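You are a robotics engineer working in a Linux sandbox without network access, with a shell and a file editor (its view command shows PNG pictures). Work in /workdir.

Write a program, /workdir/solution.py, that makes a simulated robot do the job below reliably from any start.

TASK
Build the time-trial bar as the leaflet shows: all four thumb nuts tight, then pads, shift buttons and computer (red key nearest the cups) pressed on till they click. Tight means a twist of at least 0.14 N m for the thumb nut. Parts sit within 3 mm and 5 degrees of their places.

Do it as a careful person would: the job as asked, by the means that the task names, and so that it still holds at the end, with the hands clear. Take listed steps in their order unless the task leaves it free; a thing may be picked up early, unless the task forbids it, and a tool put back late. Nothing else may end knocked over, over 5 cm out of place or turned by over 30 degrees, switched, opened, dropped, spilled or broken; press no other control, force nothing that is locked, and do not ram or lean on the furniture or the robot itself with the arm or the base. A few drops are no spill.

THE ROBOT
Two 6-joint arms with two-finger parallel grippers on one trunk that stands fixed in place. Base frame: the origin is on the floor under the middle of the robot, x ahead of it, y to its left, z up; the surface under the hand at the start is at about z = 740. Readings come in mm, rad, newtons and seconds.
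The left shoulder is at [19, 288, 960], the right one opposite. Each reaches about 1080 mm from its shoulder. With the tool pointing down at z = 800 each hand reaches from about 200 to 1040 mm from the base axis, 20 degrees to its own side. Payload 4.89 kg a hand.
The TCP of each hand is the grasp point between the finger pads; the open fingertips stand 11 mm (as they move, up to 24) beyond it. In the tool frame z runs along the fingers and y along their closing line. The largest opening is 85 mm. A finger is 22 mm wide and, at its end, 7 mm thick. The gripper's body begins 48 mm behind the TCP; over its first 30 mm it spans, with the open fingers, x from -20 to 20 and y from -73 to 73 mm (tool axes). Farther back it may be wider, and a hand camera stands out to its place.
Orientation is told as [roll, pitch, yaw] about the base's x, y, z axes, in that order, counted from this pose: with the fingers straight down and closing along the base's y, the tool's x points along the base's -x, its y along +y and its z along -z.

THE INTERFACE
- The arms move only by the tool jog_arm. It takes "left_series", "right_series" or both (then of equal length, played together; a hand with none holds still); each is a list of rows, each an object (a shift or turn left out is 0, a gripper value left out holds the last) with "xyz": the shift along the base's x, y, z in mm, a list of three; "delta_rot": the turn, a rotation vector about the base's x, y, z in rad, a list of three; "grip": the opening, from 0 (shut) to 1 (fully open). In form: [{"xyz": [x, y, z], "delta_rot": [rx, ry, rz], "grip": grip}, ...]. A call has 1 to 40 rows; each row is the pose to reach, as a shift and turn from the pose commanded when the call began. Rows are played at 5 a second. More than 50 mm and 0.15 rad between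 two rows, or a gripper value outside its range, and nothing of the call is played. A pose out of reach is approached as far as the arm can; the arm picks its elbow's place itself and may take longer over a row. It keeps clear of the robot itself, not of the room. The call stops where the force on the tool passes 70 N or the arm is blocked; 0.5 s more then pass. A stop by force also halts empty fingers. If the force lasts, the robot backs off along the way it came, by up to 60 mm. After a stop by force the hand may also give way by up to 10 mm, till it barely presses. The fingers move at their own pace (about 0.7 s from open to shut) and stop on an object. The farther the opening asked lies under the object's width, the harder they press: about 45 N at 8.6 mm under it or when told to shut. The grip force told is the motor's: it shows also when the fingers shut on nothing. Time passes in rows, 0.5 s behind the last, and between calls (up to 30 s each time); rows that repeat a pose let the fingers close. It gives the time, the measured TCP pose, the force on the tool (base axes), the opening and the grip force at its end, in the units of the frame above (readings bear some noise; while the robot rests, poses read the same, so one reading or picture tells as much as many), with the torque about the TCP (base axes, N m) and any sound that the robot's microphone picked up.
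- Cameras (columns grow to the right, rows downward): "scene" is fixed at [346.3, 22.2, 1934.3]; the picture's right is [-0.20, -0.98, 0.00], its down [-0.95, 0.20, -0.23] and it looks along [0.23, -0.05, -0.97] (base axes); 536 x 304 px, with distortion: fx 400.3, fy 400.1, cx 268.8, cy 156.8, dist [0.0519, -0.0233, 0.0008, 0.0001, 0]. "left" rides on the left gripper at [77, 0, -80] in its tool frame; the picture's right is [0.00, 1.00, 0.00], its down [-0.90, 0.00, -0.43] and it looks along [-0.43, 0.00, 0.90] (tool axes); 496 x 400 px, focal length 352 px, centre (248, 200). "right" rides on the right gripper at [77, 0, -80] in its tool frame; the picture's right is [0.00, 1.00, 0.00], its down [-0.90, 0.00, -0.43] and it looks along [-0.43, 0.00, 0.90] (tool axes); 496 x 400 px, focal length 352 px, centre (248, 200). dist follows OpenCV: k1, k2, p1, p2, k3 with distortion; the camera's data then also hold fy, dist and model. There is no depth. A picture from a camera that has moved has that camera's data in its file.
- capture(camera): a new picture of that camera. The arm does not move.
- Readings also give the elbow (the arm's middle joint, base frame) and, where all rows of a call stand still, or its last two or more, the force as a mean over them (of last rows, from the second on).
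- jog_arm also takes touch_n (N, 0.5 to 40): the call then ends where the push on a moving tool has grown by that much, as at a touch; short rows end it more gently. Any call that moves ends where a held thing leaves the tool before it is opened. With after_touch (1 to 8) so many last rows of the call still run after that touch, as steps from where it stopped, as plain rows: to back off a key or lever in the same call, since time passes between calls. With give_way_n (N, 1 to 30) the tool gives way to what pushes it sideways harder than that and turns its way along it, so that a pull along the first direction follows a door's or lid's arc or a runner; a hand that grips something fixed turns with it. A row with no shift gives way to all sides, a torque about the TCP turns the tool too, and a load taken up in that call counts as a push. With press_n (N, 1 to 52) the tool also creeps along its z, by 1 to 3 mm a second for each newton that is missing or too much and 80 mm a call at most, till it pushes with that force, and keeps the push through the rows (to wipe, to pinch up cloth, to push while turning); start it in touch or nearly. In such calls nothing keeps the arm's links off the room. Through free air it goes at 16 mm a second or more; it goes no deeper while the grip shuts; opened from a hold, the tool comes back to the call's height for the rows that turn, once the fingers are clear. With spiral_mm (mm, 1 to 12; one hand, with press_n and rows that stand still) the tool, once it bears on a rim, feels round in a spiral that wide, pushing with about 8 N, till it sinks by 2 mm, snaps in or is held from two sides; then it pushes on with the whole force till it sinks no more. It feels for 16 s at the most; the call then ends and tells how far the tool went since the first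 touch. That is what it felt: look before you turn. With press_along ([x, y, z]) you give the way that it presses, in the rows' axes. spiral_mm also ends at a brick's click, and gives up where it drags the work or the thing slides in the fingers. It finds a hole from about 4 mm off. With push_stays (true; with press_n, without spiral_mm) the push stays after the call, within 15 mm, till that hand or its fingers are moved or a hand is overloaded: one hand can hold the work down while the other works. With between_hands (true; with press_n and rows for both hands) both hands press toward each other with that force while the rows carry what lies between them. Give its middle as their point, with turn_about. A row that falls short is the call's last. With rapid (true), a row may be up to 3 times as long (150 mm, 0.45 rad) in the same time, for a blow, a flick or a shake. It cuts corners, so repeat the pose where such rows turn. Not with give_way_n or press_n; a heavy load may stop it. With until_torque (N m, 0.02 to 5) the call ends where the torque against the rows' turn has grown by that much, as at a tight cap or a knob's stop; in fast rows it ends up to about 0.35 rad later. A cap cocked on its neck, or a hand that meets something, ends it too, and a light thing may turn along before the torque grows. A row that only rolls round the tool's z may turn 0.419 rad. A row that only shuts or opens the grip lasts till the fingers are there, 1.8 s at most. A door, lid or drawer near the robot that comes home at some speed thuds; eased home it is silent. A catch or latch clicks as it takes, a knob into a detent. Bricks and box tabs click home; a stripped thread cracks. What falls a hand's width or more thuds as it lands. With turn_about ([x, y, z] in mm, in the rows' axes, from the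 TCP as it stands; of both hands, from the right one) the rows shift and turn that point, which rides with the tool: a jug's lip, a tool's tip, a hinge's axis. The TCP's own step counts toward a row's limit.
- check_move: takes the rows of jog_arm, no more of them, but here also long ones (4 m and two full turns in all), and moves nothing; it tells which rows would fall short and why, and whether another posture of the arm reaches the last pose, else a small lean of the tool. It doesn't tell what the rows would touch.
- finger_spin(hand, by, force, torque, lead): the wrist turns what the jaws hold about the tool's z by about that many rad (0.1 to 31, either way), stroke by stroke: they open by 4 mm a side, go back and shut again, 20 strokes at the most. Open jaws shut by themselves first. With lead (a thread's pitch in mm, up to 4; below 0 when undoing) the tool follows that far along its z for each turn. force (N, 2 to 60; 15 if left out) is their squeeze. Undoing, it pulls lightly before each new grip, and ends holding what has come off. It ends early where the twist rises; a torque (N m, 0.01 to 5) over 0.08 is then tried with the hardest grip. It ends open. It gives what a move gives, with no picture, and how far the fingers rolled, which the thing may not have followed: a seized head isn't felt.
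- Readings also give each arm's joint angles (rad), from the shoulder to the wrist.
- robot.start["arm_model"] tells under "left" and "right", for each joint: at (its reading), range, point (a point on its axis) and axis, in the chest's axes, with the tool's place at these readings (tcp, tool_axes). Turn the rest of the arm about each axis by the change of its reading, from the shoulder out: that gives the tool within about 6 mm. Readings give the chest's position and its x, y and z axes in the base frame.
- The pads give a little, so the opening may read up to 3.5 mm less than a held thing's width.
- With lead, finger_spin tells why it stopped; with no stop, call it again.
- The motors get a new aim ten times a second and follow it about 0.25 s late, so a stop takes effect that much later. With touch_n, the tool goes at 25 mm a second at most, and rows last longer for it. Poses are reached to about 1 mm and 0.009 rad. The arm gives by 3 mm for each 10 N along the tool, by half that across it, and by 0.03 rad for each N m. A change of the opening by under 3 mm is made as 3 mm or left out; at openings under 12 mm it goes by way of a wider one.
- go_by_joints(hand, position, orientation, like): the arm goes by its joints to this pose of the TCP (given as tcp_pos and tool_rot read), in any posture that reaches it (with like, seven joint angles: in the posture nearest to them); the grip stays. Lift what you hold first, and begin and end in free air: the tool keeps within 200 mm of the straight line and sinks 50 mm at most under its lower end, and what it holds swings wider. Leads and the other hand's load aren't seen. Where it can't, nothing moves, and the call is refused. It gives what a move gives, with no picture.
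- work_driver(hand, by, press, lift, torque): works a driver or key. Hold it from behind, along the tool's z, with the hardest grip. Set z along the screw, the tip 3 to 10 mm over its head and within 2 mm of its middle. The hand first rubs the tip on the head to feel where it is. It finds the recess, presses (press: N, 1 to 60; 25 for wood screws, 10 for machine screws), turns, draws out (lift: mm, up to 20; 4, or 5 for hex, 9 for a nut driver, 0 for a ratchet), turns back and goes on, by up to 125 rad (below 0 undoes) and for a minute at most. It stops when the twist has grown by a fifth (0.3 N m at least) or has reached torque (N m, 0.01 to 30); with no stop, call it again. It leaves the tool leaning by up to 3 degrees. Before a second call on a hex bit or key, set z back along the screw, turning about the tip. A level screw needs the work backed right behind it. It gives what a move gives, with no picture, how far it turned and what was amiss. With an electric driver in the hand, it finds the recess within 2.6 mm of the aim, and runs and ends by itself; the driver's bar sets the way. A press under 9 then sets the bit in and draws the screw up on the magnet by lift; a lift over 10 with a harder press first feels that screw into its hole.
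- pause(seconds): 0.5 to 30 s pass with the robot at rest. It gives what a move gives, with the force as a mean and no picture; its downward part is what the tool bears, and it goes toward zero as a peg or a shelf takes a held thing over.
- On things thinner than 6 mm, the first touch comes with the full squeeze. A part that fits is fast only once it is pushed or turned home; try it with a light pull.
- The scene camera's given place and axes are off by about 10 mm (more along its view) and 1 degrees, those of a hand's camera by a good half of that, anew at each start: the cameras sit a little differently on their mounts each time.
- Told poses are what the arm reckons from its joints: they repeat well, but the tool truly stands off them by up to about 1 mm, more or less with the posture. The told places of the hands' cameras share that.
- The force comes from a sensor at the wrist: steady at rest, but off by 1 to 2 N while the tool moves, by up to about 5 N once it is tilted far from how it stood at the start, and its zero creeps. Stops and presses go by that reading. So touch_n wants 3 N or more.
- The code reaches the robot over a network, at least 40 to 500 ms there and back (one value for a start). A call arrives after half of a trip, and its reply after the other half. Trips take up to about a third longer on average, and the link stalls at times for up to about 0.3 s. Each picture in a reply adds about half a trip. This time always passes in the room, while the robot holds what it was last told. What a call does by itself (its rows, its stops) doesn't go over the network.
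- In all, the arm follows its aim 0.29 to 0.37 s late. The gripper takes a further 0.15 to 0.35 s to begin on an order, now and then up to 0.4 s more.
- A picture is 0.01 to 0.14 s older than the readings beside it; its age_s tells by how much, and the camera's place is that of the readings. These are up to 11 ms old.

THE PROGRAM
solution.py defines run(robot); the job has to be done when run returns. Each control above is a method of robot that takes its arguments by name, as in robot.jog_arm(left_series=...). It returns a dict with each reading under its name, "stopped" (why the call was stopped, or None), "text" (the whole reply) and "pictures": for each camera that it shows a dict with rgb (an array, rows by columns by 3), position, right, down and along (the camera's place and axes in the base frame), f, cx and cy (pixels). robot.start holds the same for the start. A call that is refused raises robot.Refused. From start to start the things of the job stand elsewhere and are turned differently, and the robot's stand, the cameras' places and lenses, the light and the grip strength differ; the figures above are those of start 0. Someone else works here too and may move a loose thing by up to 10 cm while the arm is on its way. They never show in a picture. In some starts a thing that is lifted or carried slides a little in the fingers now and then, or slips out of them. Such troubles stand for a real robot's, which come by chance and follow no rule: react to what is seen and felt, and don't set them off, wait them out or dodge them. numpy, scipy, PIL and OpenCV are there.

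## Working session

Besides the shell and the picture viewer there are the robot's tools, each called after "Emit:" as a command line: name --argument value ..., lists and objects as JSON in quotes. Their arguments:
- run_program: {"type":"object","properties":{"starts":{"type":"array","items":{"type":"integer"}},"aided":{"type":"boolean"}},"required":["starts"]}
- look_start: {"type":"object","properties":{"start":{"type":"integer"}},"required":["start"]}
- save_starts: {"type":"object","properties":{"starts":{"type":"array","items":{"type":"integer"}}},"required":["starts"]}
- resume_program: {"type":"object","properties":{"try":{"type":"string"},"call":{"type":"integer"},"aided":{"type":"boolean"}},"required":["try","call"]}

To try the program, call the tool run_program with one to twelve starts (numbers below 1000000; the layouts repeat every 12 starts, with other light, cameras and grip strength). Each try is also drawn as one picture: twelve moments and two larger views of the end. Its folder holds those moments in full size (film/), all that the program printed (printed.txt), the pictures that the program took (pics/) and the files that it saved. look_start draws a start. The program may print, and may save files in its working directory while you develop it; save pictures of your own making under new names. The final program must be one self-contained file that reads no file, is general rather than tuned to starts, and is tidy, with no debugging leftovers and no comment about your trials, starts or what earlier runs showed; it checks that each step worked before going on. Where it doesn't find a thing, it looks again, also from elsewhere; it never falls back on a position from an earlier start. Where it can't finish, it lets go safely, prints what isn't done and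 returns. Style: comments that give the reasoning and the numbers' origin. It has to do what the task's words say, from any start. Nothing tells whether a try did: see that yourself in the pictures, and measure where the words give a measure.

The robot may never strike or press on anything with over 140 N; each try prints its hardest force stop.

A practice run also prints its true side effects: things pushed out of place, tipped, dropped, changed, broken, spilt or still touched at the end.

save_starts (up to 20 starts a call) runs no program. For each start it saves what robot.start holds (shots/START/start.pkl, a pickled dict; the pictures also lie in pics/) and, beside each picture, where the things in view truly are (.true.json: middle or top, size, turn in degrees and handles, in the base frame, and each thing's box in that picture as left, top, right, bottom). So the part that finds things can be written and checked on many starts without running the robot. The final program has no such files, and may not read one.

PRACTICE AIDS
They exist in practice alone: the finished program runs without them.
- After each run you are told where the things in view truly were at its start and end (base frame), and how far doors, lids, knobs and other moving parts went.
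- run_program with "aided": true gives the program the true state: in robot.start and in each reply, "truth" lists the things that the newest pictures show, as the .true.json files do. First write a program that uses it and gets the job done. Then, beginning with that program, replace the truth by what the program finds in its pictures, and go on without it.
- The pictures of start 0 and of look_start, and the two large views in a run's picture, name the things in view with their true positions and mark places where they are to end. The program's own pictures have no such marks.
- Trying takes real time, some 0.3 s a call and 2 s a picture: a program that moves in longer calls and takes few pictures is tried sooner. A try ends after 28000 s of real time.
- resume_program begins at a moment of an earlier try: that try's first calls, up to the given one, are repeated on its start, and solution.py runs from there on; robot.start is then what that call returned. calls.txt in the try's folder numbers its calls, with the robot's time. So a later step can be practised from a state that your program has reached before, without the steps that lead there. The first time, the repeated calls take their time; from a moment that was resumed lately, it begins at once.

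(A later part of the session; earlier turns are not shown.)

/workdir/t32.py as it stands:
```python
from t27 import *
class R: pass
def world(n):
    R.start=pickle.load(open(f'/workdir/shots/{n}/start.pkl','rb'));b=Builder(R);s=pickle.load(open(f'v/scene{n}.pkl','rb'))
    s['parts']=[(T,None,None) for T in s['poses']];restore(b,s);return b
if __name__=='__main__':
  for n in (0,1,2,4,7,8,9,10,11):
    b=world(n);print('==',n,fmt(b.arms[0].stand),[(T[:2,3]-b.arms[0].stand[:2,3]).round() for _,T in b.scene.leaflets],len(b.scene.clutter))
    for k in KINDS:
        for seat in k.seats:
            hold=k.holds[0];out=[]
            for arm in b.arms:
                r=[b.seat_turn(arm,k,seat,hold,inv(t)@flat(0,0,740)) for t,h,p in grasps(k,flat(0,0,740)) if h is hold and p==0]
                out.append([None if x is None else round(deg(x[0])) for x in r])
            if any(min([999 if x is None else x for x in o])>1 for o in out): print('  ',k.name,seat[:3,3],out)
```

```bash
cd /workdir && sed -n 1,260p src/i_build.py
```

```text
# ---------------------------------------------------------------------------------------------
# Building
# ---------------------------------------------------------------------------------------------

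TOUCH = 6.0             # N; the force reading wanders by 2 N while the tool moves
TIGHT = 0.22            # N m; half as much again as the 0.14 asked, for the sensor's error
PITCH = 1.0             # mm; the M6 thread
BACK_OFF = 65.0         # mm that the hand draws back from a part that it has let go
EASY_REACH = 820.0      # up to this x a hand can turn and lean every way
ATTEMPTS = 10


@dataclasses.dataclass
class Grasp:
    arm: Arm
    hold: Hold
    held: np.ndarray        # the part's pose in the tool frame
    opening: float
    way_in: list            # waypoints from the grasp outwards, for the empty hand
    way_out: list           # the same for the hand with the part
    room: float


def release_gap(hold):
    """Openings under 12 mm are made by way of a wider one, which may not have room."""
    return max(hold.width + 6, 14)


def plan_grasp(space, kind, where, tool, hold, least=2.0):
    """The grasp with the tool at this pose, or None if hand or part would not keep clear."""
    held, with_part = inv(tool) @ where, space.plus(kind.shape, where)
    for opening in (hold.width + 14, release_gap(hold) + 1):
        hand = Load(opening)
        room = min(with_part.room([tool], hand) + 0.5, space.room([tool], hand), space.room([tool], Load(hold.width)))
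        if room > least and hand.over_table(tool) > least - 1.5 and space.posture([tool]) is not None:
            way_in = with_part.way_out(tool, hand, backwards(tool))
            way_out = way_in and space.way_out(tool, Load(hold.width, kind, held), lifts(tool))
            if way_out:
                return Grasp(space.arm, hold, held, opening, way_in, way_out, room)
    return None


def best_grasp(spaces, kind, where, sequel=None, seating=False):
    """The plainest grasp, or None. sequel(arm, hold, held) gives the cost of what follows; None rules it out."""
    options = [(3 * rank + 4 * pitch + 0.3 * abs(wrap(yaw_of(tool) - np.pi)) + (0 if hold.seats else 1), space, tool, hold)
               for rank, space in enumerate(spaces) for tool, hold, pitch in grasps(kind, where)
               if not seating or hold.seats and pitch <= kind.lean]
    best, least = None, np.inf
    for cost, space, tool, hold in sorted(options, key=lambda option: option[0]):
        if cost >= least:
            break
        grasp = plan_grasp(space, kind, where, tool, hold)
        if grasp and not sequel:
            return grasp
        further = sequel(space.arm, hold, grasp.held) if grasp else None
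        if further is not None:
            cost += further + 0.4 * max(0, 8 - grasp.room) + 0.5 * (len(grasp.way_out) > 1)
            if cost < least:
                best, least = grasp, cost
    return best


def plan_drag(spaces, kind, where):
    """How the shut fingertips, set on its top, can slide a part to where there is room to pinch it.

    Returns the arm, its poses outside and just over the part, the shift and the way out; or None.
    """
    column = apply(where, kind.shape.bounds.mean(0)) + np.outer(np.arange(100, -100, -0.5), (0, 0, 1))
    top = column[np.argmax(kind.shape.distance(apply(inv(where), column), 1.0) < 0)]
    hand, points, tools = Load(0), apply(where, kind.skin), []
    for pitch, yaw in np.radians(grid((0, 20, -20, 35, -35, 45, -45, 52, -52, 60), range(0, 360, 10))):
        axes = Rotation.from_euler("yz", (-pitch, yaw)).as_matrix() @ DOWN
        tool = pose(top - axes @ (11 * np.sign(pitch), 0, tip_reach(0)), axes)
        if spaces[0].room([tool], hand) > 3 and hand.over_table(tool) > 2:
            tools += [(space, tool) for space in spaces if space.posture([tool]) is not None]
    need = min(2.0, spaces[0].distance(points, 3) - 0.5)
    # The shortest way, and rather towards the robot.
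    for length, angle in itertools.product((25, 45, 70, 110), np.radians(sorted(range(-150, 181, 30), key=abs))):
        by = -length * np.array([np.cos(angle), np.sin(angle), 0])
        if not tools or any(spaces[0].distance(points + s * by, 3) < need for s in np.linspace(0, 1, 12)):
            continue
        # The part may lag behind the fingers, so two thirds of the way have to do as well.
        if not all(best_grasp(spaces, kind, shifted(where, s * by)) for s in (0.67, 1)):
            continue
        for space, tool in tools:
            over = shifted(tool, (0, 0, 3))
            way_in = (space.clear(tool, shifted(tool, by), hand, 3) and space.plus(kind.shape, where).room([over], hand) > 1
                      and space.way_out(over, hand, backwards(tool)))
            way_out = way_in and space.way_out(shifted(over, by), hand, [[(0, 0, 25)], *backwards(tool)])
            if way_out:
                return space.arm, way_in[-1], over, by, (way_out[-1] - shifted(over, by))[:3, 3]
    return None


class Builder(Lookout):
    def __init__(self, robot):
        super().__init__(robot)
        self.carried = None     # the part in the hand and its grasp
        self.taken = None       # that part's pose in the tool frame as it was picked up

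    # ---- Choosing ----

    def seat_turn(self, arm, kind, seat, hold, held):
        """The turn of the seat at which the hand fits best, with its cost; None if there is none."""
        space = self.scene.space_with(arm, [(k, s) for k in KINDS[:KINDS.index(kind) + 1] for s in k.seats if s is not seat])
        options = []
        for turned in kind.alike(seat):
            tool = arm.stand @ turned @ inv(held)
            # With the camera on the robot's side the studs and the holes show best.
            options.append((abs(wrap(yaw_of(tool) - np.pi)), turned, tool))
        for cost, turned, tool in sorted(options, key=lambda option: option[0]):
            over = shifted(tool, (0, 0, kind.hover - seat[2, 3]))
            # The fingers fit between pad and cup with 1 mm to spare, so no room is asked for.
            if (space.posture([over, tool, tool @ pose((0, 0, -BACK_OFF))]) is not None
                    and space.room([tool], Load(release_gap(hold))) > -1):
                return cost, turned
        return None

    def seating_grasp(self, kind, seat, spaces, where):
        def sequel(arm, hold, held):
            turn = self.seat_turn(arm, kind, seat, hold, held)
            return 2 * turn[0] if turn else None
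        return best_grasp(spaces, kind, where, sequel, seating=True) if tilt_of(where) < 0.1 else None

    def spaces(self, part):
        return [self.scene.space(arm, part) for arm in self.arms_for(part.middle)]

    def shut_in(self, part, also=()):
        """Whether the bar, as built and with these seats filled too, leaves no way to pinch the part."""
        filled = [(p.kind, p.seat) for p in self.scene.parts if p.seat is not None] + list(also)
        return best_grasp([self.scene.space_with(arm, filled) for arm in self.arms_for(part.middle)], part.kind, part.pose) is None

    def spots(self, part, near):
        """Some upright poses on free table from which the part will be easy to take, the nearest first."""
        scene, kind, arm = self.scene, part.kind, self.arms[0]
        space = scene.space(arm, part)
        low, high = scene.low + 60, np.minimum(scene.high - 60, (EASY_REACH, np.inf))
        places = grid(*(np.arange(a, b, 30) for a, b in zip(low, high)))
        # The ground round the bar is kept free, as the hand needs it.
        offset = abs(apply(inv(arm.stand), level(places, TABLE_Z))[:, :2] - (50, 0))
        places = places[np.any(offset > (170, 260), axis=1) & (offset[:, 1] < 450)]
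        seat = next(s for s in kind.seats if not any(p.seat is s for p in scene.parts))
        found, tried = [], 0
        for x, y in places[norm(places - near[:2]).argsort()]:
            for yaw in np.arange(0, 2 * np.pi / kind.symmetry, np.pi / 4):
                where = flat(x, y, TABLE_Z, yaw) @ pose((-kind.shape.bounds[:, 0].mean(), 0, 0))
                points = apply(where, kind.skin)
                if np.all(points[:, :2] > low - 20) and space.distance(points, 31) > 30:
                    tried += 1
                    spaces = [scene.space_ahead(each, part) for each in self.arms_for(where[:3, 3])]
                    if self.seating_grasp(kind, seat, spaces, where):
                        found.append(where)
            if len(found) >= ROUND / kind.symmetry + 2 or tried > 100:
                break
        return found

    def spot_for(self, arm, part, spots, hold, held):
        """The tool pose that sets the part down on the first spot where the hand fits, or None."""
        space, hand = self.scene.space(arm, part), Load(release_gap(hold) + 4)
        for spot in spots:
            tools = [where @ inv(held) for where in part.kind.alike(spot)]
            for tool in sorted(tools, key=lambda tool: gap_between(arm.aim, tool)[1]):
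                if (hand.over_table(tool) > 0 and space.room([tool], hand) > 8 and space.posture([tool]) is not None
                        and space.way_out(tool, Load(hold.width, part.kind, held), lifts(tool)[:1])
                        and space.way_out(tool, hand, backwards(tool)[:1])):
                    return tool
        return None

    # ---- Taking and setting down ----

    def load(self):
        part, grasp = self.carried
        return Load(grasp.hold.width, part.kind, grasp.held)

    def check_hold(self):
        """The pads give, so the opening reads up to 3.5 mm under the width; empty, it reads 0."""
        part, grasp = self.carried
        if not max(grasp.hold.width - 4, 1.2) < grasp.arm.gap < grasp.hold.width + 2.5:
            raise Trouble(f"the {part.kind.name} is not in the fingers as it should be")

    def reach_in(self, arm, outside, tool, opening):
        """Takes the hand to a pose in free air, then slowly on. Returns the force read in free air."""
        distance, angle = gap_between(arm.aim, outside)
        if (distance > 12 or angle > 0.1) and not self.go(arm, outside, Load(opening)):
            raise Trouble(f"there is no way for the {arm.name} hand")
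        # The fingers take up to a second to come to their opening.
        arm.travel([outside @ pose((3, 3, 0), (0, 0, 0.03))] + [outside] * 4, opening)
        free = arm.read("force")
        if arm.play(arm.rows_through([tool], 5), touch_n=TOUCH):
            arm.relax(free)
            if gap_between(tool, arm.tool)[0] > 2.5:
                raise Trouble(f"the {arm.name} hand met something on its way in")
        return free

    def take(self, part, grasp):
        """Picks the part up. Returns False, with nothing touched, if a close look calls for a new plan."""
        arm, kind = grasp.arm, part.kind
        if not self.inspect(arm, part, grasp.way_in[-1]):
            return False
        tool = part.pose @ inv(grasp.held)
        grasp = plan_grasp(self.scene.space(arm, part), kind, part.pose, tool, grasp.hold, least=1.2)
        if grasp is None:
            return False
        note("  take", kind.name, arm.name, grasp.hold, "tilt", np.degrees(np.pi - tilt_of(tool)), "room", grasp.room, len(grasp.way_out))
        free = self.reach_in(arm, grasp.way_in[-1], tool, grasp.opening)
        arm.grip(0)
        note("  gripped", arm.gap, arm.read("grip_force"), arm.read("force") - free, inv(tool) @ arm.tool)
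        # The fingers centre the part; along them it stays where it lay.
        offset = (inv(tool) @ arm.tool)[:3, 3] * [1, 0, 1]
        self.taken = grasp.held = shifted(grasp.held, -offset)
        self.carried = part, grasp
        try:
            self.check_hold()
        except Trouble:
            self.carried = None
            arm.grip(grasp.opening)
            raise
        part.pose, part.held = None, True
        way = [shifted(waypoint, arm.aim[:3, 3] - tool[:3, 3]) for waypoint in grasp.way_out]
        arm.travel(arm.rows_through(way, 8))
        self.check_hold()
        return True

    def carry(self, goal):
        part, grasp = self.carried
        if not self.go(grasp.arm, goal, self.load()):
            raise Trouble(f"there is no way to carry the {part.kind.name}")
        self.check_hold()

    def measure_hold(self):
        """Looks how the part sits in the fingers, where it may have slid. Returns the view."""
        part, grasp = self.carried
        view, kind = grasp.arm.look(), part.kind
        pinch = pose(apply(self.taken, grasp.hold.centre))

        def match(slide, freedom, about):
            where, matches = fit(kind.shape, view.tool @ pinch @ slide @ inv(pinch) @ self.taken, [view],
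                                 freedom=freedom, reaches=(10, 6, 3, 2, 2), about=about)
            return support(matches), inv(view.tool) @ where

        # One picture hardly tells the distance of a small part, but the table has fixed its height.
        firm, grasp.held = match(np.eye(4), (1.5, 1.5, 0.15, 0.01, 0.01, 0.02), pose(grasp.hold.centre))
        note("  held", firm, inv(self.taken) @ grasp.held)
        # Given more freedom, any shape matches a little better; only a clear gain tells of a slide.
        bar, best = firm + (0.15 if gap_between(self.taken, grasp.held)[0] < 2 else -0.05), 0.0
        if bar > 0.95:
            return view
        # The pads leave a part free only in their own plane.
        for x, z, pitch in grid((0, -8, 8), (0, 5, 10), (0, -0.15, 0.15, -0.35, 0.35)):
            belief, held = match(pose((x, 0, z), (0, pitch, 0)), (10, 1, 10, 0.01, 0.3, 0.015), inv(self.taken) @ pinch)
            if belief > max(best, bar):
                best, grasp.held = belief, held
            if best > 0.8:
                break
        if best:
            note("  SLID", best, inv(pinch) @ grasp.held @ inv(self.taken) @ pinch)
            keep(view, [(kind.shape, view.tool @ grasp.held)], "slid")
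        if max(best, firm) < 0.5:
```

```bash
cd /workdir && sed -n 260,500p src/i_build.py; cat dev.py; cat sv.py; cat lg.sh
```

```text
        if max(best, firm) < 0.5:
            grasp.held = self.taken
            raise Trouble(f"the {kind.name} can't be made out in the fingers")
        slide, self.taken = gap_between(self.taken, grasp.held)[0], grasp.held
        if kind.symmetry == ROUND and slide > 2:
            raise Trouble(f"the {kind.name} has slid in the fingers")
        return view

    def let_go(self, free):
        """Opens the fingers just enough and draws them back. Returns the part and its pose."""
        part, grasp = self.carried
        arm = grasp.arm
        arm.relax(free)
        where = arm.tool @ grasp.held
        arm.grip(release_gap(grasp.hold))
        self.carried, part.held = None, False
        return part, where

    def draw_back(self, arm):
        arm.travel(arm.rows_through([arm.aim @ pose((0, 0, -25))], 8) + [arm.aim @ pose((0, 0, -BACK_OFF))])

    def set_down(self, spots):
        part, grasp = self.carried
        arm = grasp.arm
        tool = self.spot_for(arm, part, spots, grasp.hold, grasp.held)
        if tool is None:
            raise Trouble(f"there is no free spot for the {part.kind.name}")
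        self.carry(shifted(tool, (0, 0, 35)))
        free = arm.read("force")
        arm.play([shifted(tool, (0, 0, z)) for z in (*range(30, 9, -5), *np.arange(8, -10, -1.5))], touch_n=4)
        self.check_hold()
        part, where = self.let_go(free)
        note("  set down", where)
        part.pose = flat(*where[:2, 3], TABLE_Z, yaw_of(where))
        self.draw_back(arm)

    def set_aside(self, part):
        """Moves a part to where it is easy to take. Returns False if no hand can get at it."""
        spots = self.spots(part, part.middle)
        grasp = best_grasp(self.spaces(part), part.kind, part.pose,
                           lambda arm, hold, held: None if self.spot_for(arm, part, spots, hold, held) is None else 0)
        note("set aside", part.kind.name, part.pose, len(spots), grasp is not None)
        if grasp and self.take(part, grasp):
            self.set_down(spots)
        return grasp is not None

    def drag(self, part):
        """Slides a part out of a corner. Returns False if no fingertip can get at it."""
        plan = plan_drag(self.spaces(part), part.kind, part.pose)
        note("drag", part.kind.name, part.pose, plan and (plan[0].name, plan[2], plan[3]))
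        if plan is None:
            return False
        (arm, outside, over, by, back), before = plan, part.pose
        if self.inspect(arm, part, outside):
            outside, over = (shifted(tool, (part.pose - before)[:3, 3]) for tool in (outside, over))
            free = self.reach_in(arm, outside, over, 0)
            arm.play([shifted(over, (0, 0, -z)) for z in range(1, 8)], touch_n=4)
            arm.play([arm.aim] * 4 + arm.rows_through([shifted(arm.aim, by)], 3), press_n=8, press_along=[0, 0, -1])
            note("  dragged", inv(shifted(over, by)) @ arm.tool, arm.read("force") - free, arm.reading["stopped"])
            part.pose = shifted(part.pose, by)
            arm.travel(arm.rows_through([shifted(over, by), shifted(over, by + back)], 6))
        return True

    def work_free(self, part):
        """Does one thing towards making a part easy to take. Returns False if there is none."""
        if self.set_aside(part) or self.shut_in(part) and self.drag(part):
            return True
        skin = apply(part.pose, part.kind.skin)
        gaps = {other: Obstacles([(other.kind.shape, other.pose)]).distance(skin, 90)
                for other in self.scene.loose() if other is not part}
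        return any(self.set_aside(other) for other in sorted(gaps, key=gaps.get) if gaps[other] < 90) or self.drag(part)

    # ---- Mounting ----

    def line_up(self, seat, turned):
        """Brings the part 3 mm over its entry, by pictures that show it together with the stand."""
        part, grasp = self.carried
        arm, kind, stand = grasp.arm, part.kind, grasp.arm.stand
        over = at_height(turned, kind.entry + 3)
        for look in range(4):
            view = self.measure_hold()
            others = [(kind.shape, view.tool @ grasp.held)] + self.scene.built(arm)[1:]
            stand = fit(STAND, arm.stand, [view], others, freedom=(1, 1, 0.5, 0.002, 0.002, 0.003), reaches=(4, 2, 1.5))[0]
            off = inv(stand @ over) @ view.tool @ grasp.held
            note("  line up", off, "stand", inv(arm.stand @ over) @ stand @ over)
            keep(view, [(kind.shape, view.tool @ grasp.held), (STAND, stand)], "lineup")
            if self.seat_turn(arm, kind, seat, grasp.hold, grasp.held) is None:
                raise Trouble(f"the {kind.name} has slid too far in the fingers")
            if look and norm(off[:2, 3]) < 0.4 and abs(off[2, 3]) < 1.5 and gap_between(np.eye(4), off)[1] < 0.02:
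                break
            arm.exactly(stand @ over @ inv(grasp.held))
        return stand

    def height(self, stand):
        """How high the underside of the held part is on the stand."""
        grasp = self.carried[1]
        return (inv(stand) @ grasp.arm.tool @ grasp.held)[2, 3]

    def lower(self, stand, seat):
        """Lowers the part till it bears, feeling for the way in if it catches. Returns whether it is in."""
        part, grasp = self.carried
        arm, kind = grasp.arm, part.kind
        start, height = arm.aim, self.height(stand)
        # Slowly where it may meet something, as a stop takes 0.3 s.
        levels = [*np.arange(height - 1.3, kind.entry - 3, -1.3), *np.arange(kind.entry - 3, seat[2, 3] + 3, -4)]
        levels += [*np.arange(min(seat[2, 3] + 3, levels[-1] - 1.3), seat[2, 3] - 5, -1.3)]
        arm.play([shifted(start, (0, 0, z - height)) for z in levels], touch_n=TOUCH)
        self.check_hold()
        note("  lowered", self.height(stand) - seat[2, 3], arm.read("force"), arm.heard)
        if self.height(stand) > seat[2, 3] + kind.proud or kind.fastening == "screw":
            arm.play([arm.aim] * 3, press_n=12, spiral_mm=3, press_along=[0, 0, -1])
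            self.check_hold()
            note("  felt", self.height(stand) - seat[2, 3], arm.read("force"), arm.reading["stopped"], arm.heard)
        return self.height(stand) <= seat[2, 3] + kind.proud

    def screw_tight(self, arm):
        """Spins the nut between the fingers down till the twist rises."""
        for _ in range(5):
            reading = arm.call("finger_spin", hand=arm.name, by=31, lead=PITCH, torque=TIGHT)
            note("  spin", reading.get("fingers rolled"), arm.tool[2, 3] - TABLE_Z, reading["stopped"], arm.heard)
            if reading["stopped"]:
                return "twist" in reading["stopped"]
        return False

    def press_till_click(self, arm):
        """Push fits take up to 45 N; no more is used than this one needs."""
        for force in range(12, 53, 8):
            if arm.heard:
                break
            arm.play([arm.aim] * 6, press_n=force, press_along=[0, 0, -1])
            note("  press", force, self.height(arm.stand), arm.read("force"), arm.heard)
        return bool(arm.heard)

    def put_on(self, seat):
        part, grasp = self.carried
        arm, kind = grasp.arm, part.kind
        turned = self.seat_turn(arm, kind, seat, grasp.hold, grasp.held)[1]
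        self.carry(arm.stand @ at_height(turned, kind.hover) @ inv(grasp.held))
        for _ in range(3):
            stand = self.line_up(seat, turned)
            free, arm.heard = arm.read("force"), ""
            if self.lower(stand, turned):
                break
            arm.relax(free)
            arm.travel(arm.rows_through([shifted(arm.aim, (0, 0, kind.entry + 8 - self.height(stand)))], 5))
        else:
            raise Trouble(f"the {kind.name} doesn't go onto its seat")
        if kind.fastening == "click" and not self.press_till_click(arm):
            arm.relax(free)
            raise Trouble(f"the {kind.name} doesn't click home")
        if kind.fastening == "screw":
            arm.relax(free)
            self.carried = None
            part.lose(arm.tool[:3, 3])
            if not self.screw_tight(arm):
                raise Trouble("a thumb nut doesn't come tight")
        else:
            note("  let go", inv(stand @ turned) @ self.let_go(free)[1])
        self.draw_back(arm)
        view = arm.look()
        belief, where = examine(kind.shape, kind.colour, stand @ seat, [view], self.scene.built(arm), (2, 2, 2, 0.02, 0.02, 0.03))
        note("  seated", belief, inv(stand @ seat) @ where)
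        keep(view, [(kind.shape, where)], "seated")
        part.seat = seat

    def recover(self):
        """Gets the hand free and empty after something went wrong."""
        arm = self.busy
        if arm is None:
            return
        if self.carried:
            arm.grip(0)
            if arm.gap < 1.2:
                note("  DROPPED", self.carried[0].kind.name, inv(arm.stand) @ arm.tool)
                self.carried[0].lose(arm.tool[:3, 3])
                self.carried = None
        load = self.load() if self.carried else Load(arm.gap)
        moves = lifts(arm.aim) if self.carried else backwards(arm.aim)
        if self.scene.space(arm).room([arm.aim], load) <= WIDE or load.over_table(arm.aim) <= WIDE:
            way = self.scene.space(arm).way_out(arm.aim, load, moves) or [arm.aim @ pose((0, 0, -BACK_OFF))]
            arm.travel(arm.rows_through(way, 10))
        if self.carried:
            self.set_down(self.spots(self.carried[0], arm.tool[:3, 3]))

    def mount(self, kind, seat):
        """One try at filling a seat, or at what has to be done first. Returns whether it is filled."""
        scene = self.scene
        if not scene.loose(kind):
            self.hunt(scene.missing(kind)[0])
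            if not scene.loose(kind):
                raise Trouble(f"a {kind.name} is not to be found")
        place = apply(self.arms[0].stand, seat[:3, 3] * [1, 5, 1])
        parts = sorted(scene.loose(kind), key=lambda part: norm(part.middle - place))
        options = ((part, self.seating_grasp(kind, seat, self.spaces(part), part.pose)) for part in parts)
        part, grasp = next((option for option in options if option[1]), (parts[0], None))
        # What this step would shut in is fetched out while that can still be done.
        if any(self.shut_in(other, [(kind, seat)]) and self.work_free(other) for other in scene.loose() if other is not part):
            return False
        if grasp:
            if self.take(part, grasp):
                self.put_on(seat)
        elif not any(self.work_free(each) for each in parts):
            raise Trouble(f"no hand can get at the {kind.name}")
        return part.seat is seat

    def fill(self, kind, seat):
        for _ in range(ATTEMPTS):
            try:
                self.recover()
                if self.mount(kind, seat):
                    return
            except Trouble as trouble:
                print(f"Trying again: {trouble}.")
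                note("  TROUBLE", trouble, self.busy and (self.busy.tool, self.busy.gap, self.busy.read("force")))
        raise Trouble(f"the {kind.name} could not be mounted")

    def build(self):
        self.survey()
        for kind in KINDS:
            for seat in kind.seats:
                if not any(part.seat is seat for part in self.scene.parts):
                    note("STEP", kind.name, seat[:3, 3])
                    checkpoint(self)
                    self.fill(kind, seat)


def run(robot):
    builder = Builder(robot)
    try:
        builder.build()
        print("The bar is built.")
    except Trouble as trouble:
        print(f"Not done: {trouble}.")
    if builder.busy:
        try:
            builder.park(builder.busy)
        except Trouble as trouble:
            print(trouble)
import pickle,time,glob,os
for _f in sorted(glob.glob('/workdir/src/*.py')): exec(compile(open(_f).read(),_f,'exec'))
np.set_printoptions(precision=2,suppress=True,linewidth=160)
rad=np.radians;deg=np.degrees
def fmt(T): return f"{T[:3,3].round(2)} {deg(Rotation.from_matrix(T[:3,:3]).as_euler('xyz')).round(2)}"
def overlay(v,items,sc=2,crop=False,g=.7,flip=True):
    im=cv2.resize((255*(v.rgb[:,:,::-1]/255.)**g).astype(np.uint8),None,fx=sc,fy=sc,interpolation=cv2.INTER_CUBIC);al=[]
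    for sh,T in items:
        idx,_=sh.edges_seen(apply(inv(T),v.camera[:3,3]));uv=(v.project(apply(T,sh.points[idx]))+.5)*sc-.5;al.append(uv)
        for a in uv:
            if abs(a).max()<1e4: cv2.circle(im,(int(a[0]*8),int(a[1]*8)),6,(0,255,0),-1,cv2.LINE_AA,3)
    if crop:
        uv=np.vstack(al);lo=np.maximum(uv.min(0)-30,0).astype(int);hi=(uv.max(0)+30).astype(int);im=im[lo[1]:hi[1],lo[0]:hi[0]]
    return np.ascontiguousarray(im[::-1,::-1]) if flip else im
def stack(rows,f='/workdir/v/a.png'):
    R=[]
    for r in rows:
        H=max(i.shape[0] for i in r);R.append(np.hstack([cv2.copyMakeBorder(i,0,H-i.shape[0],0,4,0) for i in r]))
    W=max(i.shape[1] for i in R);cv2.imwrite(f,np.vstack([cv2.copyMakeBorder(i,0,4,0,W-i.shape[1],0) for i in R]))
def sheet(ims,cols,f='/workdir/v/a.png'): stack([ims[i:i+cols] for i in range(0,len(ims),cols)],f)
def truth_pose(t):
    kind={'tall red riser':'red riser','short silver riser':'silver riser','blue bridge':'bridge','bar extension':'extension','white arm cup':'cup','thumb nut':'thumb nut','grey arm pad':'pad','orange shift button':'shift button','bike computer':'computer'}.get(t['name'])
    if kind is None: return None,None
    T=flat(*t['centre'][:2],740,rad(t['yaw']+90))@pose(({'bridge':-33,'extension':-62}.get(kind,0),0,0))
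    return kind,T
def toolat(x,y,z,yaw=0,pitch=0): return pose((x,y,z),Rotation.from_euler('xyz',(0,-pitch,yaw)).as_matrix()@DOWN)
class FakeArm:
    def __init__(s): s.gap=85;s.camera_error=np.eye(4)

KIND={k.name:k for k in KINDS}
SHAPES={k.name:k.shape for k in KINDS}

_T0=time.time();_R=[None]
class Rec:
    def __init__(s,r): s.r=r;s.start=r.start;s.n=0;s.Refused=r.Refused;s.t=0;_R[0]=s
    def __getattr__(s,k):
        def f(**kw):
            s.n+=1;o=getattr(s.r,k)(**kw);s.t=o.get('time',s.t);return o
        return f
def _f(x):
    if isinstance(x,np.ndarray) and x.shape==(4,4): return fmt(x)
    if isinstance(x,(float,np.floating)): return f'{x:.2f}'
    if isinstance(x,Hold): return f'hold{np.round(x.centre).tolist()}'
    if isinstance(x,tuple): return ' '.join(map(_f,x))
    return str(x)[:110]
def note(*a):
    line=(f'[{_R[0].n} {_R[0].t:.0f}s] ' if _R[0] else '')+' '.join(map(_f,a))
    if _R[0]: open('log.txt','a').write(line+'\n')
    else: print(line)
def keep(view,items,tag):
    if _R[0]: cv2.imwrite(f'k{_R[0].n:04d}_{tag}.jpg',overlay(view,items,sc=1.5))
def state(b):
    sc=b.scene
    return dict(model=b.arms[0].robot.start['arm_model'],chest={k:b.arms[0].robot.start[k] for k in('chest position','chest axes')},lens=[a.lens for a in b.arms],stand=[a.stand for a in b.arms],err=[a.camera_error for a in b.arms],bias=[a.tcp_bias for a in b.arms],
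      parts=[(p.pose,None if p.seat is None else [i for i,s in enumerate(p.kind.seats) if s is p.seat][0],p.last) for p in sc.parts],leaflets=[T for _,T in sc.leaflets],walls=[b.corners for b,_ in sc.walls],clutter=[b.corners for b,_ in sc.clutter],low=sc.low,high=sc.high,
      parked={a.name:[s.corners for s in bd.solids] for a,(bd,_) in sc.parked.items()},busy=b.busy and b.busy.name)
def checkpoint(b):
    if _R[0]: pickle.dump(state(b),open(f'cp{_R[0].n}.pkl','wb'))
def restore(b,s):
    sc=b.scene;I=np.eye(4)
    for a,S,e in zip(b.arms,s['stand'],s['err']): a.stand=S;a.camera_error=e
    for a,e in zip(b.arms,s.get('bias',())): a.tcp_bias=e;a.aim=a.tool
    for p,(T,i,last) in zip(sc.parts,s['parts']): p.pose=T;p.seat=None if i is None else p.kind.seats[i];p.last=last
    sc.leaflets=[(LEAFLET,T) for T in s['leaflets']];sc.walls=[(Body([c]),I) for c in s['walls']];sc.clutter=[(Body([c]),I) for c in s['clutter']];sc.low=s['low'];sc.high=s['high']
    for a in b.arms:
        if a.name in s.get('parked',{}): sc.parked[a]=(Body(s['parked'][a.name]),I)
        if s.get('busy')==a.name: b.busy=a
def resumed(robot,f):
    s=pickle.load(open(f,'rb'));r=Rec(robot);r.start=dict(robot.start);r.start['arm_model']=s['model'];r.start.update(s['chest']);r.start['pictures']=dict(zip(('left','right'),s['lens']));r.n=int(f.split('cp')[-1][:-4])
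    return r,s
def main(robot):
    if 'left' in (robot.start.get('pictures') or {}) and 'scene' in robot.start['pictures']: return run(Rec(robot))
    r,s=resumed(robot,'/workdir/'+open('/workdir/resume.txt').read().strip())
    def survey(b): restore(b,s)
    Builder.survey=survey
    run(r)
from dev import *
import json
def load(n,run='012'):
    d=pickle.load(open(f'/workdir/runs/{run}_start{n}/shots.pkl','rb'))
    arms={'left':FakeArm(),'right':FakeArm()}
    vs=[]
    for h,t,p in d['shots']:
        v=View(p,arms[h]);v.tag=(h,t);vs.append(v)
    return arms,vs
def truth(n):
    out=[]
    for c in ('scene','left','right'):
        for t in json.load(open(f'/workdir/shots/{n}/pics/000_{c}.true.json'))['things']:
            if not any(u['centre']==t['centre'] for u in out): out.append(t)
    return out
def silhouette(v,things):
    m=np.zeros(v.rgb.shape[:2],np.uint8)
    for sh,T in things:
        for s in sh.solids:
            q=apply(inv(v.camera)@T,s.corners)
            if (q[:,2]>3).sum()<3: continue
            uv=v.focal*q[:,:2]/np.maximum(q[:,2:],3)+v.centre
            cv2.fillConvexPoly(m,cv2.convexHull(uv.round().astype(np.int32)),1)
    return m
def mosaic(vs,h=0,cell=2.,x0=150,x1=1250,y0=-950,y1=750):
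    X,Y=np.meshgrid(np.arange(x1,x0,-cell),np.arange(y1,y0,-cell),indexing='ij');P=np.dstack([X,Y,np.full_like(X,740+h)])
    L=[]
    for v in vs:
        uv=v.project(P);m=cv2.dilate(silhouette(v,[v.fingers]),np.ones((9,9)))
        uvf=np.clip(uv,-5,5000).astype(np.float32)
        ok=cv2.remap(1-m,uvf[...,0],uvf[...,1],cv2.INTER_NEAREST)>0
        im=v.sample(v.rgb,uv).astype(np.float32);im[~ok]=np.nan;L.append(im)
    import warnings;warnings.simplefilter('ignore')
    return np.nan_to_num(np.nanmedian(L,0)).astype(np.uint8)[:,:,::-1].copy()
def runview(run,name,arm,gap=85):
    d=json.load(open(f'/workdir/runs/{run}/pics/{name}.json'));d['rgb']=cv2.imread(f'/workdir/runs/{run}/pics/{name}.png')[:,:,::-1].copy()
    arm.reading=dict(arm.reading);arm.reading[arm.name+'_finger_gap']=gap
    return View(d,arm)
def runworld(run,cp):
    s=pickle.load(open(f'/workdir/runs/{run}/cp{cp}.pkl','rb'));n=int(run.split('start')[1])%12
    class R: start=pickle.load(open(f'/workdir/shots/{n}/start.pkl','rb'))
    R.start['arm_model']=s['model'];R.start.update(s['chest']);R.start['pictures']=dict(zip(('left','right'),s['lens']))
    b=Builder(R);restore(b,s);return b
def picmap(run):
    "call number -> picture name"
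    calls=[int(l.split()[0]) for l in open(f'/workdir/runs/{run}/calls.txt') if 'capture' in l]
    names=sorted({os.path.basename(f)[:-5] for f in glob.glob(f'/workdir/runs/{run}/pics/*.json') if not os.path.basename(f).startswith('000')},key=lambda x:int(x.split('_')[0]))
    return dict(zip(calls,names))
#!/bin/bash
# compact view of a run's log
grep -E "TROUBLE|SLID|DROPPED|MOVED|drag|confirm|press|spin|felt|set aside|stand (l|r)" runs/$1/log.txt | sed 's/stopped in row [0-9]* ([a-z]* hand)://; s/; the commanded.*//; s/the twist at the wrist rose.*/TW/' | cut -c1-190
```

```bash
cd /workdir && cp -r src src_bak_020 && cat t29.py t27.py t41.py; grep -h "spin" runs/020_start26/log.txt | cut -c1-330 | head -4; grep -h seated runs/0{19,20}_*/log.txt | awk '{print $4}' | sort -n | head -20 | tr '\n' ' '; ls runs/020_start29 runs/020_start30 runs/020_start32 | grep cp | tr '\n' ' '
```

```text
# offline planning check on surveyed scenes
from t32 import *
for n in map(int,sys.argv[1:]):
    b=world(n);sc=b.scene;t0=time.time();print('==',n,flush=True);S=b.arms[0].stand
    import dev
    dev.note=lambda *a:None
    def take(p,g):
        print('   take',p.kind.name,(p.pose[:2,3]-S[:2,3]).round(),g.arm.name,np.round(g.hold.centre).tolist(),'tilt',round(180-deg(tilt_of(p.pose@inv(g.held)))),'room',round(float(g.room),1),len(g.way_out),end='') if g.room<5 or len(g.way_out)>1 or not g.hold.seats or tilt_of(g.held)<2.8 else None
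        b.carried=p,g;p.pose=None;p.held=True;return True
    def set_down(spots):
        p,g=b.carried;p.pose=b.spot_for(g.arm,p,spots,g.hold,g.held)@g.held;p.held=False;print(' -> aside',p.kind.name,(p.pose[:2,3]-S[:2,3]).round(),flush=True)
    def put_on(seat):
        p,g=b.carried;p.seat=seat;p.held=False;print(' .',end='',flush=True)
    def drag(p):
        pl=plan_drag(b.spaces(p),p.kind,p.pose);print('   drag',p.kind.name,pl and (pl[0].name,fmt(pl[2]),pl[3],pl[4]))
        if pl: p.pose=shifted(p.pose,pl[3])
        return pl is not None
    b.take,b.set_down,b.put_on,b.drag=take,set_down,put_on,drag;b.recover=lambda:None;b.survey=lambda:None
    try: b.build()
    except Trouble as e: print('FAIL',e)
    print('   t',round(time.time()-t0),flush=True)
from sv import *
import sys,gc
def mk(n):
    class R: start=pickle.load(open(f'/workdir/shots/{n}/start.pkl','rb'))
    return [Arm(R,h) for h in('left','right')]
if __name__=='__main__':
  for n in map(int,sys.argv[1:]):
    t0=time.time();A=mk(n);sc=Scene(A);d=pickle.load(open(f'runs/015_start{n}/shots.pkl','rb'));V=[]
    for h,t,p in d['shots']:
        v=View(p,A[h=='right']);v.tag=(h,t);V.append(v)
    S=sc.find_stand([v for v in V if v.tag[1]<7])
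    for a in A:
        a.stand,m=fit(STAND,S,[v for v in V if v.arm is a and v.tag[1]<11],freedom=(30,30,1,.002,.002,.3),reaches=(20,14,10,6,4,3,2,1.5,1.5),calibrate=True)
    print('==',n);sc.find_leaflets(V);sc.find_edges(V);t1=time.time()
    sc.find_parts(V,.4);sc.missing() and sc.find_parts(V,.15);t2=time.time()
    sc.find_clutter(V)
    TR=[truth_pose(t) for t in truth(n)]
    print('   unmatched truth',[(kk,U[:2,3]) for kk,U in TR if min([norm(p.pose[:2,3]-U[:2,3]) for p in sc.loose() if p.kind.name==kk]+[99])>4],'t',round(t1-t0),round(t2-t1),round(time.time()-t2))
    im=mosaic(V,h=8,cell=2.2,x0=200,x1=1200,y0=-950,y1=700)
    for b,_ in sc.clutter:
        c=b.corners;uv=np.c_[(700-c[:,1])/2.2,(1200-c[:,0])/2.2].astype(np.int32);h=c[:,2].max()-740
        cv2.polylines(im,[cv2.convexHull(uv)],True,(255,0,255) if h>45 else (0,255,0));cv2.putText(im,str(int(h)),tuple(uv.mean(0).astype(int)-[8,0]),0,.3,(0,255,255))
    cv2.imwrite(f'v/c{n}.png',im)
    pickle.dump(dict(stand=[a.stand for a in A],err=[a.camera_error for a in A],poses=[p.pose for p in sc.parts],leaflets=[T for _,T in sc.leaflets],walls=[b.corners for b,_ in sc.walls],clutter=[b.corners for b,_ in sc.clutter],low=sc.low,high=sc.high),open(f'v/scene{n}.pkl','wb'))
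    del V,sc,d;gc.collect()
from sv import *
import re
def cps(run): return sorted(int(f.split('cp')[-1][:-4]) for f in glob.glob(f'runs/{run}/cp*.pkl'))
def grain(v):
    L=v.light;d=norm(L[:,2:]-L[:,:-2])/2;return np.median(116*d/(L[:,1:-1].mean(2)+.003)**.55)
def cases(run,kindname):
    pm=picmap(run);C=cps(run)
    for l in open(f'runs/{run}/log.txt'):
        m=re.match(r'\[(\d+) \d+s\]\s+(inspect|confirm) '+kindname+r' ([\d.]+)',l)
        if m and int(m[1])>C[0]:
            c=int(m[1]);b=runworld(run,max(x for x in C if x<c));n=pm[c];arm=b.arms[n.endswith('right')];v=runview(run,n,arm)
            b0=runworld(run,C[0]);ps=b.scene.loose(KIND[kindname])+b0.scene.loose(KIND[kindname])
            p=min(ps,key=lambda p:norm(v.project(p.middle)-(248,235)))
            yield c,float(m[3]),v,p,b
if __name__=='__main__':
  for run in ('020_start31','020_start28','020_start26','020_start33','020_start34','019_start13','019_start16'):
    for c,bel,v,p,b in cases(run,'pad'):
        w,ms=fit(p.kind.shape,p.pose,[v],reaches=(8,5,3,2));m=ms[0]
        m2=EdgeMatch(v,p.kind.shape,w@pose((110,25,0),(0,0,.3)),[],2)
        print(run,c,bel,'now',round(examine(p.kind.shape,'dark',p.pose,[v],[])[0],2),'sup',round(support(ms),2),'col',round(colour_share([v],p.kind.shape,w,'dark',[]),2),'grain',round(grain(v),2),'table',np.median(v.rgb[200:]),'C',np.percentile(m.contrast[m.outline],(10,30,50,80)).round(1),'null',m2.count and np.percentile(m2.contrast,(50,80,95)).round(1))
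[294 761s]   spin 18.68 165.19 None 
[295 825s]   spin 15.71 163.39 None 
[296 850s]   spin 2.22 163.19 the twist at the wrist rose to the torque asked for 
[315 970s]   spin 17.80 163.58 None 
0.40 0.40 0.45 0.45 0.46 0.47 0.49 0.53 0.56 0.60 0.60 0.61 0.66 0.69 0.72 0.74 0.75 0.80 0.80 0.82 cp63.pkl cp92.pkl cp123.pkl cp141.pkl cp160.pkl cp177.pkl cp226.pkl cp266.pkl cp61.pkl cp79.pkl cp110.pkl cp126.pkl cp143.pkl cp169.pkl cp193.pkl cp67.pkl cp94.pkl 
```

```bash
cd /workdir && for n in 25 29 30 31 32; do echo == $n; grep -E "STEP|TROUBLE|DROPPED|set aside|drag" runs/020_start$n/log.txt | cut -c1-200 | tail -14; done; grep -h -B0 -A0 "finger_spin" runs/020_start26/calls.txt | head -3 | cut -c1-400
```

```text
== 25
== 29
[99 264s] set aside red riser [868.   446.94 739.2 ] [ -0.08   0.12 130.73] 9 True
[101 270s]   TROUBLE there is no way for the left hand [812.35 391.84 831.37] [-179.9    25.14 -135.16] 85.00 [ 0.5  1.  -0.7]
[101 270s] set aside red riser [868.13 447.18 739.35] [ -0.1    0.12 130.78] 9 True
[103 275s]   TROUBLE there is no way for the left hand [812.36 391.84 831.38] [-179.9    25.14 -135.16] 85.00 [ 0.4  1.2 -0.8]
[103 275s] set aside red riser [868.1  447.16 739.36] [ -0.12   0.13 130.74] 9 True
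[105 280s]   TROUBLE there is no way for the left hand [812.35 391.84 831.38] [-179.9    25.14 -135.16] 85.00 [ 0.4  1.2 -0.9]
[105 280s] set aside red riser [868.08 447.15 739.38] [ -0.14   0.13 130.74] 9 True
[107 285s]   TROUBLE there is no way for the left hand [812.35 391.84 831.38] [-179.9    25.14 -135.16] 85.00 [ 0.4  1.2 -0.7]
[107 285s] set aside red riser [868.11 447.18 739.36] [ -0.15   0.14 130.71] 9 True
[109 290s]   TROUBLE there is no way for the left hand [812.35 391.84 831.38] [-179.9    25.14 -135.16] 85.00 [ 0.4  1.1 -0.8]
[109 290s] set aside red riser [868.11 447.17 739.37] [ -0.16   0.14 130.7 ] 9 True
[111 296s]   TROUBLE there is no way for the left hand [812.36 391.84 831.38] [-179.9    25.14 -135.16] 85.00 [ 0.5  1.2 -0.8]
[111 296s] set aside red riser [868.13 447.18 739.35] [ -0.17   0.14 130.7 ] 9 True
[113 301s]   TROUBLE there is no way for the left hand [812.35 391.84 831.38] [-179.9    25.14 -135.16] 85.00 [ 0.4  1.4 -0.7]
== 30
[274 748s] set aside cup [776.52 436.59 739.97] [ -0.13   0.01 131.03] 8 True
[274 748s]   TROUBLE there is no way to look at the cup None
[274 748s] set aside cup [776.52 436.59 739.97] [ -0.13   0.01 131.03] 8 True
[274 748s]   TROUBLE there is no way to look at the cup None
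[274 748s] set aside cup [776.52 436.59 739.97] [ -0.13   0.01 131.03] 8 True
[274 748s]   TROUBLE there is no way to look at the cup None
[274 748s] set aside cup [776.52 436.59 739.97] [ -0.13   0.01 131.03] 8 True
[274 748s]   TROUBLE there is no way to look at the cup None
[274 748s] set aside cup [776.52 436.59 739.97] [ -0.13   0.01 131.03] 8 True
[274 748s]   TROUBLE there is no way to look at the cup None
[274 748s] set aside cup [776.52 436.59 739.97] [ -0.13   0.01 131.03] 8 True
[274 748s]   TROUBLE there is no way to look at the cup None
[274 748s] set aside cup [776.52 436.59 739.97] [ -0.13   0.01 131.03] 8 True
[274 748s]   TROUBLE there is no way to look at the cup None
== 31
[399 1470s] STEP thumb nut [ 22. -55. 134.]
[399 1470s] set aside thumb nut [599.88 165.27 740.3 ] [ 0.01 -0.01 -9.19] 3 True
[431 1691s] STEP pad [  0.  55. 134.]
[478 1791s] STEP pad [  0. -55. 134.]
[540 1941s]   TROUBLE the right arm fell short [750.6  -50.86 856.04] [-177.42   24.12    1.18] 84.00 [ -5.  -18.   27.2]
[541 1944s]   TROUBLE the right arm fell short [772.5  -48.96 902.04] [180.    24.69  -0.38] 84.90 [ 0.4 -0.7 -0.2]
[542 1945s]   TROUBLE the right arm fell short [772.3  -48.96 902.04] [180.    24.69  -0.38] 84.90 [ 0.7 -0.5  0. ]
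[543 1947s]   TROUBLE the right arm fell short [772.5  -50.16 905.44] [180.    24.69  -0.38] 84.90 [ 0.6 -1.3 -0.4]
[544 1948s]   TROUBLE the right arm fell short [773.3  -49.96 908.44] [180.    24.18  -0.38] 84.90 [ 0.7 -1.  -0.4]
[545 1952s]   TROUBLE the right arm fell short [773.3  -51.06 911.04] [-179.89   24.06   -0.38] 84.90 [ 1.4 -1.1 -0.4]
[546 1954s]   TROUBLE the right arm fell short [774.1  -50.66 914.04] [-179.31   24.12   -0.21] 84.90 [ 0.6 -1.4 -0.6]
[547 1955s]   TROUBLE the right arm fell short [773.9  -52.06 916.54] [-179.31   24.01   -0.21] 84.90 [ 1.1 -1.  -0.4]
[548 1957s]   TROUBLE the right arm fell short [774.9  -51.96 920.14] [-179.31   23.61   -0.21] 84.90 [ 0.7 -1.  -0.3]
[549 1958s]   TROUBLE the right arm fell short [774.9  -53.06 922.84] [-179.31   23.49   -0.21] 84.90 [ 0.6 -0.8 -0.3]
== 32
[151 337s]   DROPPED bridge [143.94  63.52  60.19] [ 179.92    0.04 -176.92]
[169 372s] STEP extension [  0.  55. 118.]
[193 420s] STEP extension [  0. -55. 118.]
[193 420s] set aside extension [519.82 461.8  739.62] [ -0.08   0.06 -14.57] 18 True
[200 442s]   TROUBLE there is no way to carry the extension [689.28 415.81 860.67] [-179.77  -35.92  135.42] 23.10 [-1.2  0.1 -1.8]
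[201 444s]   TROUBLE there is no way to carry the extension [689.28 415.91 860.47] [-179.77  -35.92  135.42] 23.10 [-1.   0.1 -1.9]
[202 446s]   TROUBLE there is no way to carry the extension [689.28 415.81 860.47] [-179.77  -35.92  135.42] 23.10 [-1.   0.1 -1.8]
[203 448s]   TROUBLE there is no way to carry the extension [689.28 415.81 860.47] [-179.77  -35.92  135.42] 23.10 [-0.9  0.3 -1.9]
[204 452s]   TROUBLE there is no way to carry the extension [689.28 415.81 860.47] [-179.77  -35.92  135.42] 23.10 [-1.   0.1 -1.6]
[205 454s]   TROUBLE there is no way to carry the extension [689.28 415.91 860.47] [-179.77  -35.92  135.42] 23.10 [-0.9  0.1 -1.8]
[206 456s]   TROUBLE there is no way to carry the extension [689.28 415.81 860.47] [-179.77  -35.92  135.42] 23.10 [-1.1  0.1 -1.7]
[207 459s]   TROUBLE there is no way to carry the extension [689.28 415.91 860.47] [-179.77  -35.92  135.42] 23.10 [-1.1  0.  -1.7]
[208 461s]   TROUBLE there is no way to carry the extension [689.28 415.81 860.47] [-179.77  -35.92  135.42] 23.10 [-1.1  0.2 -1.8]
[209 463s]   TROUBLE there is no way to carry the extension [689.28 415.81 860.47] [-179.77  -35.92  135.42] 23.10 [-1.   0.3 -1.7]
294 761.1 s finger_spin
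295 824.6 s finger_spin
296 850.4 s finger_spin
```

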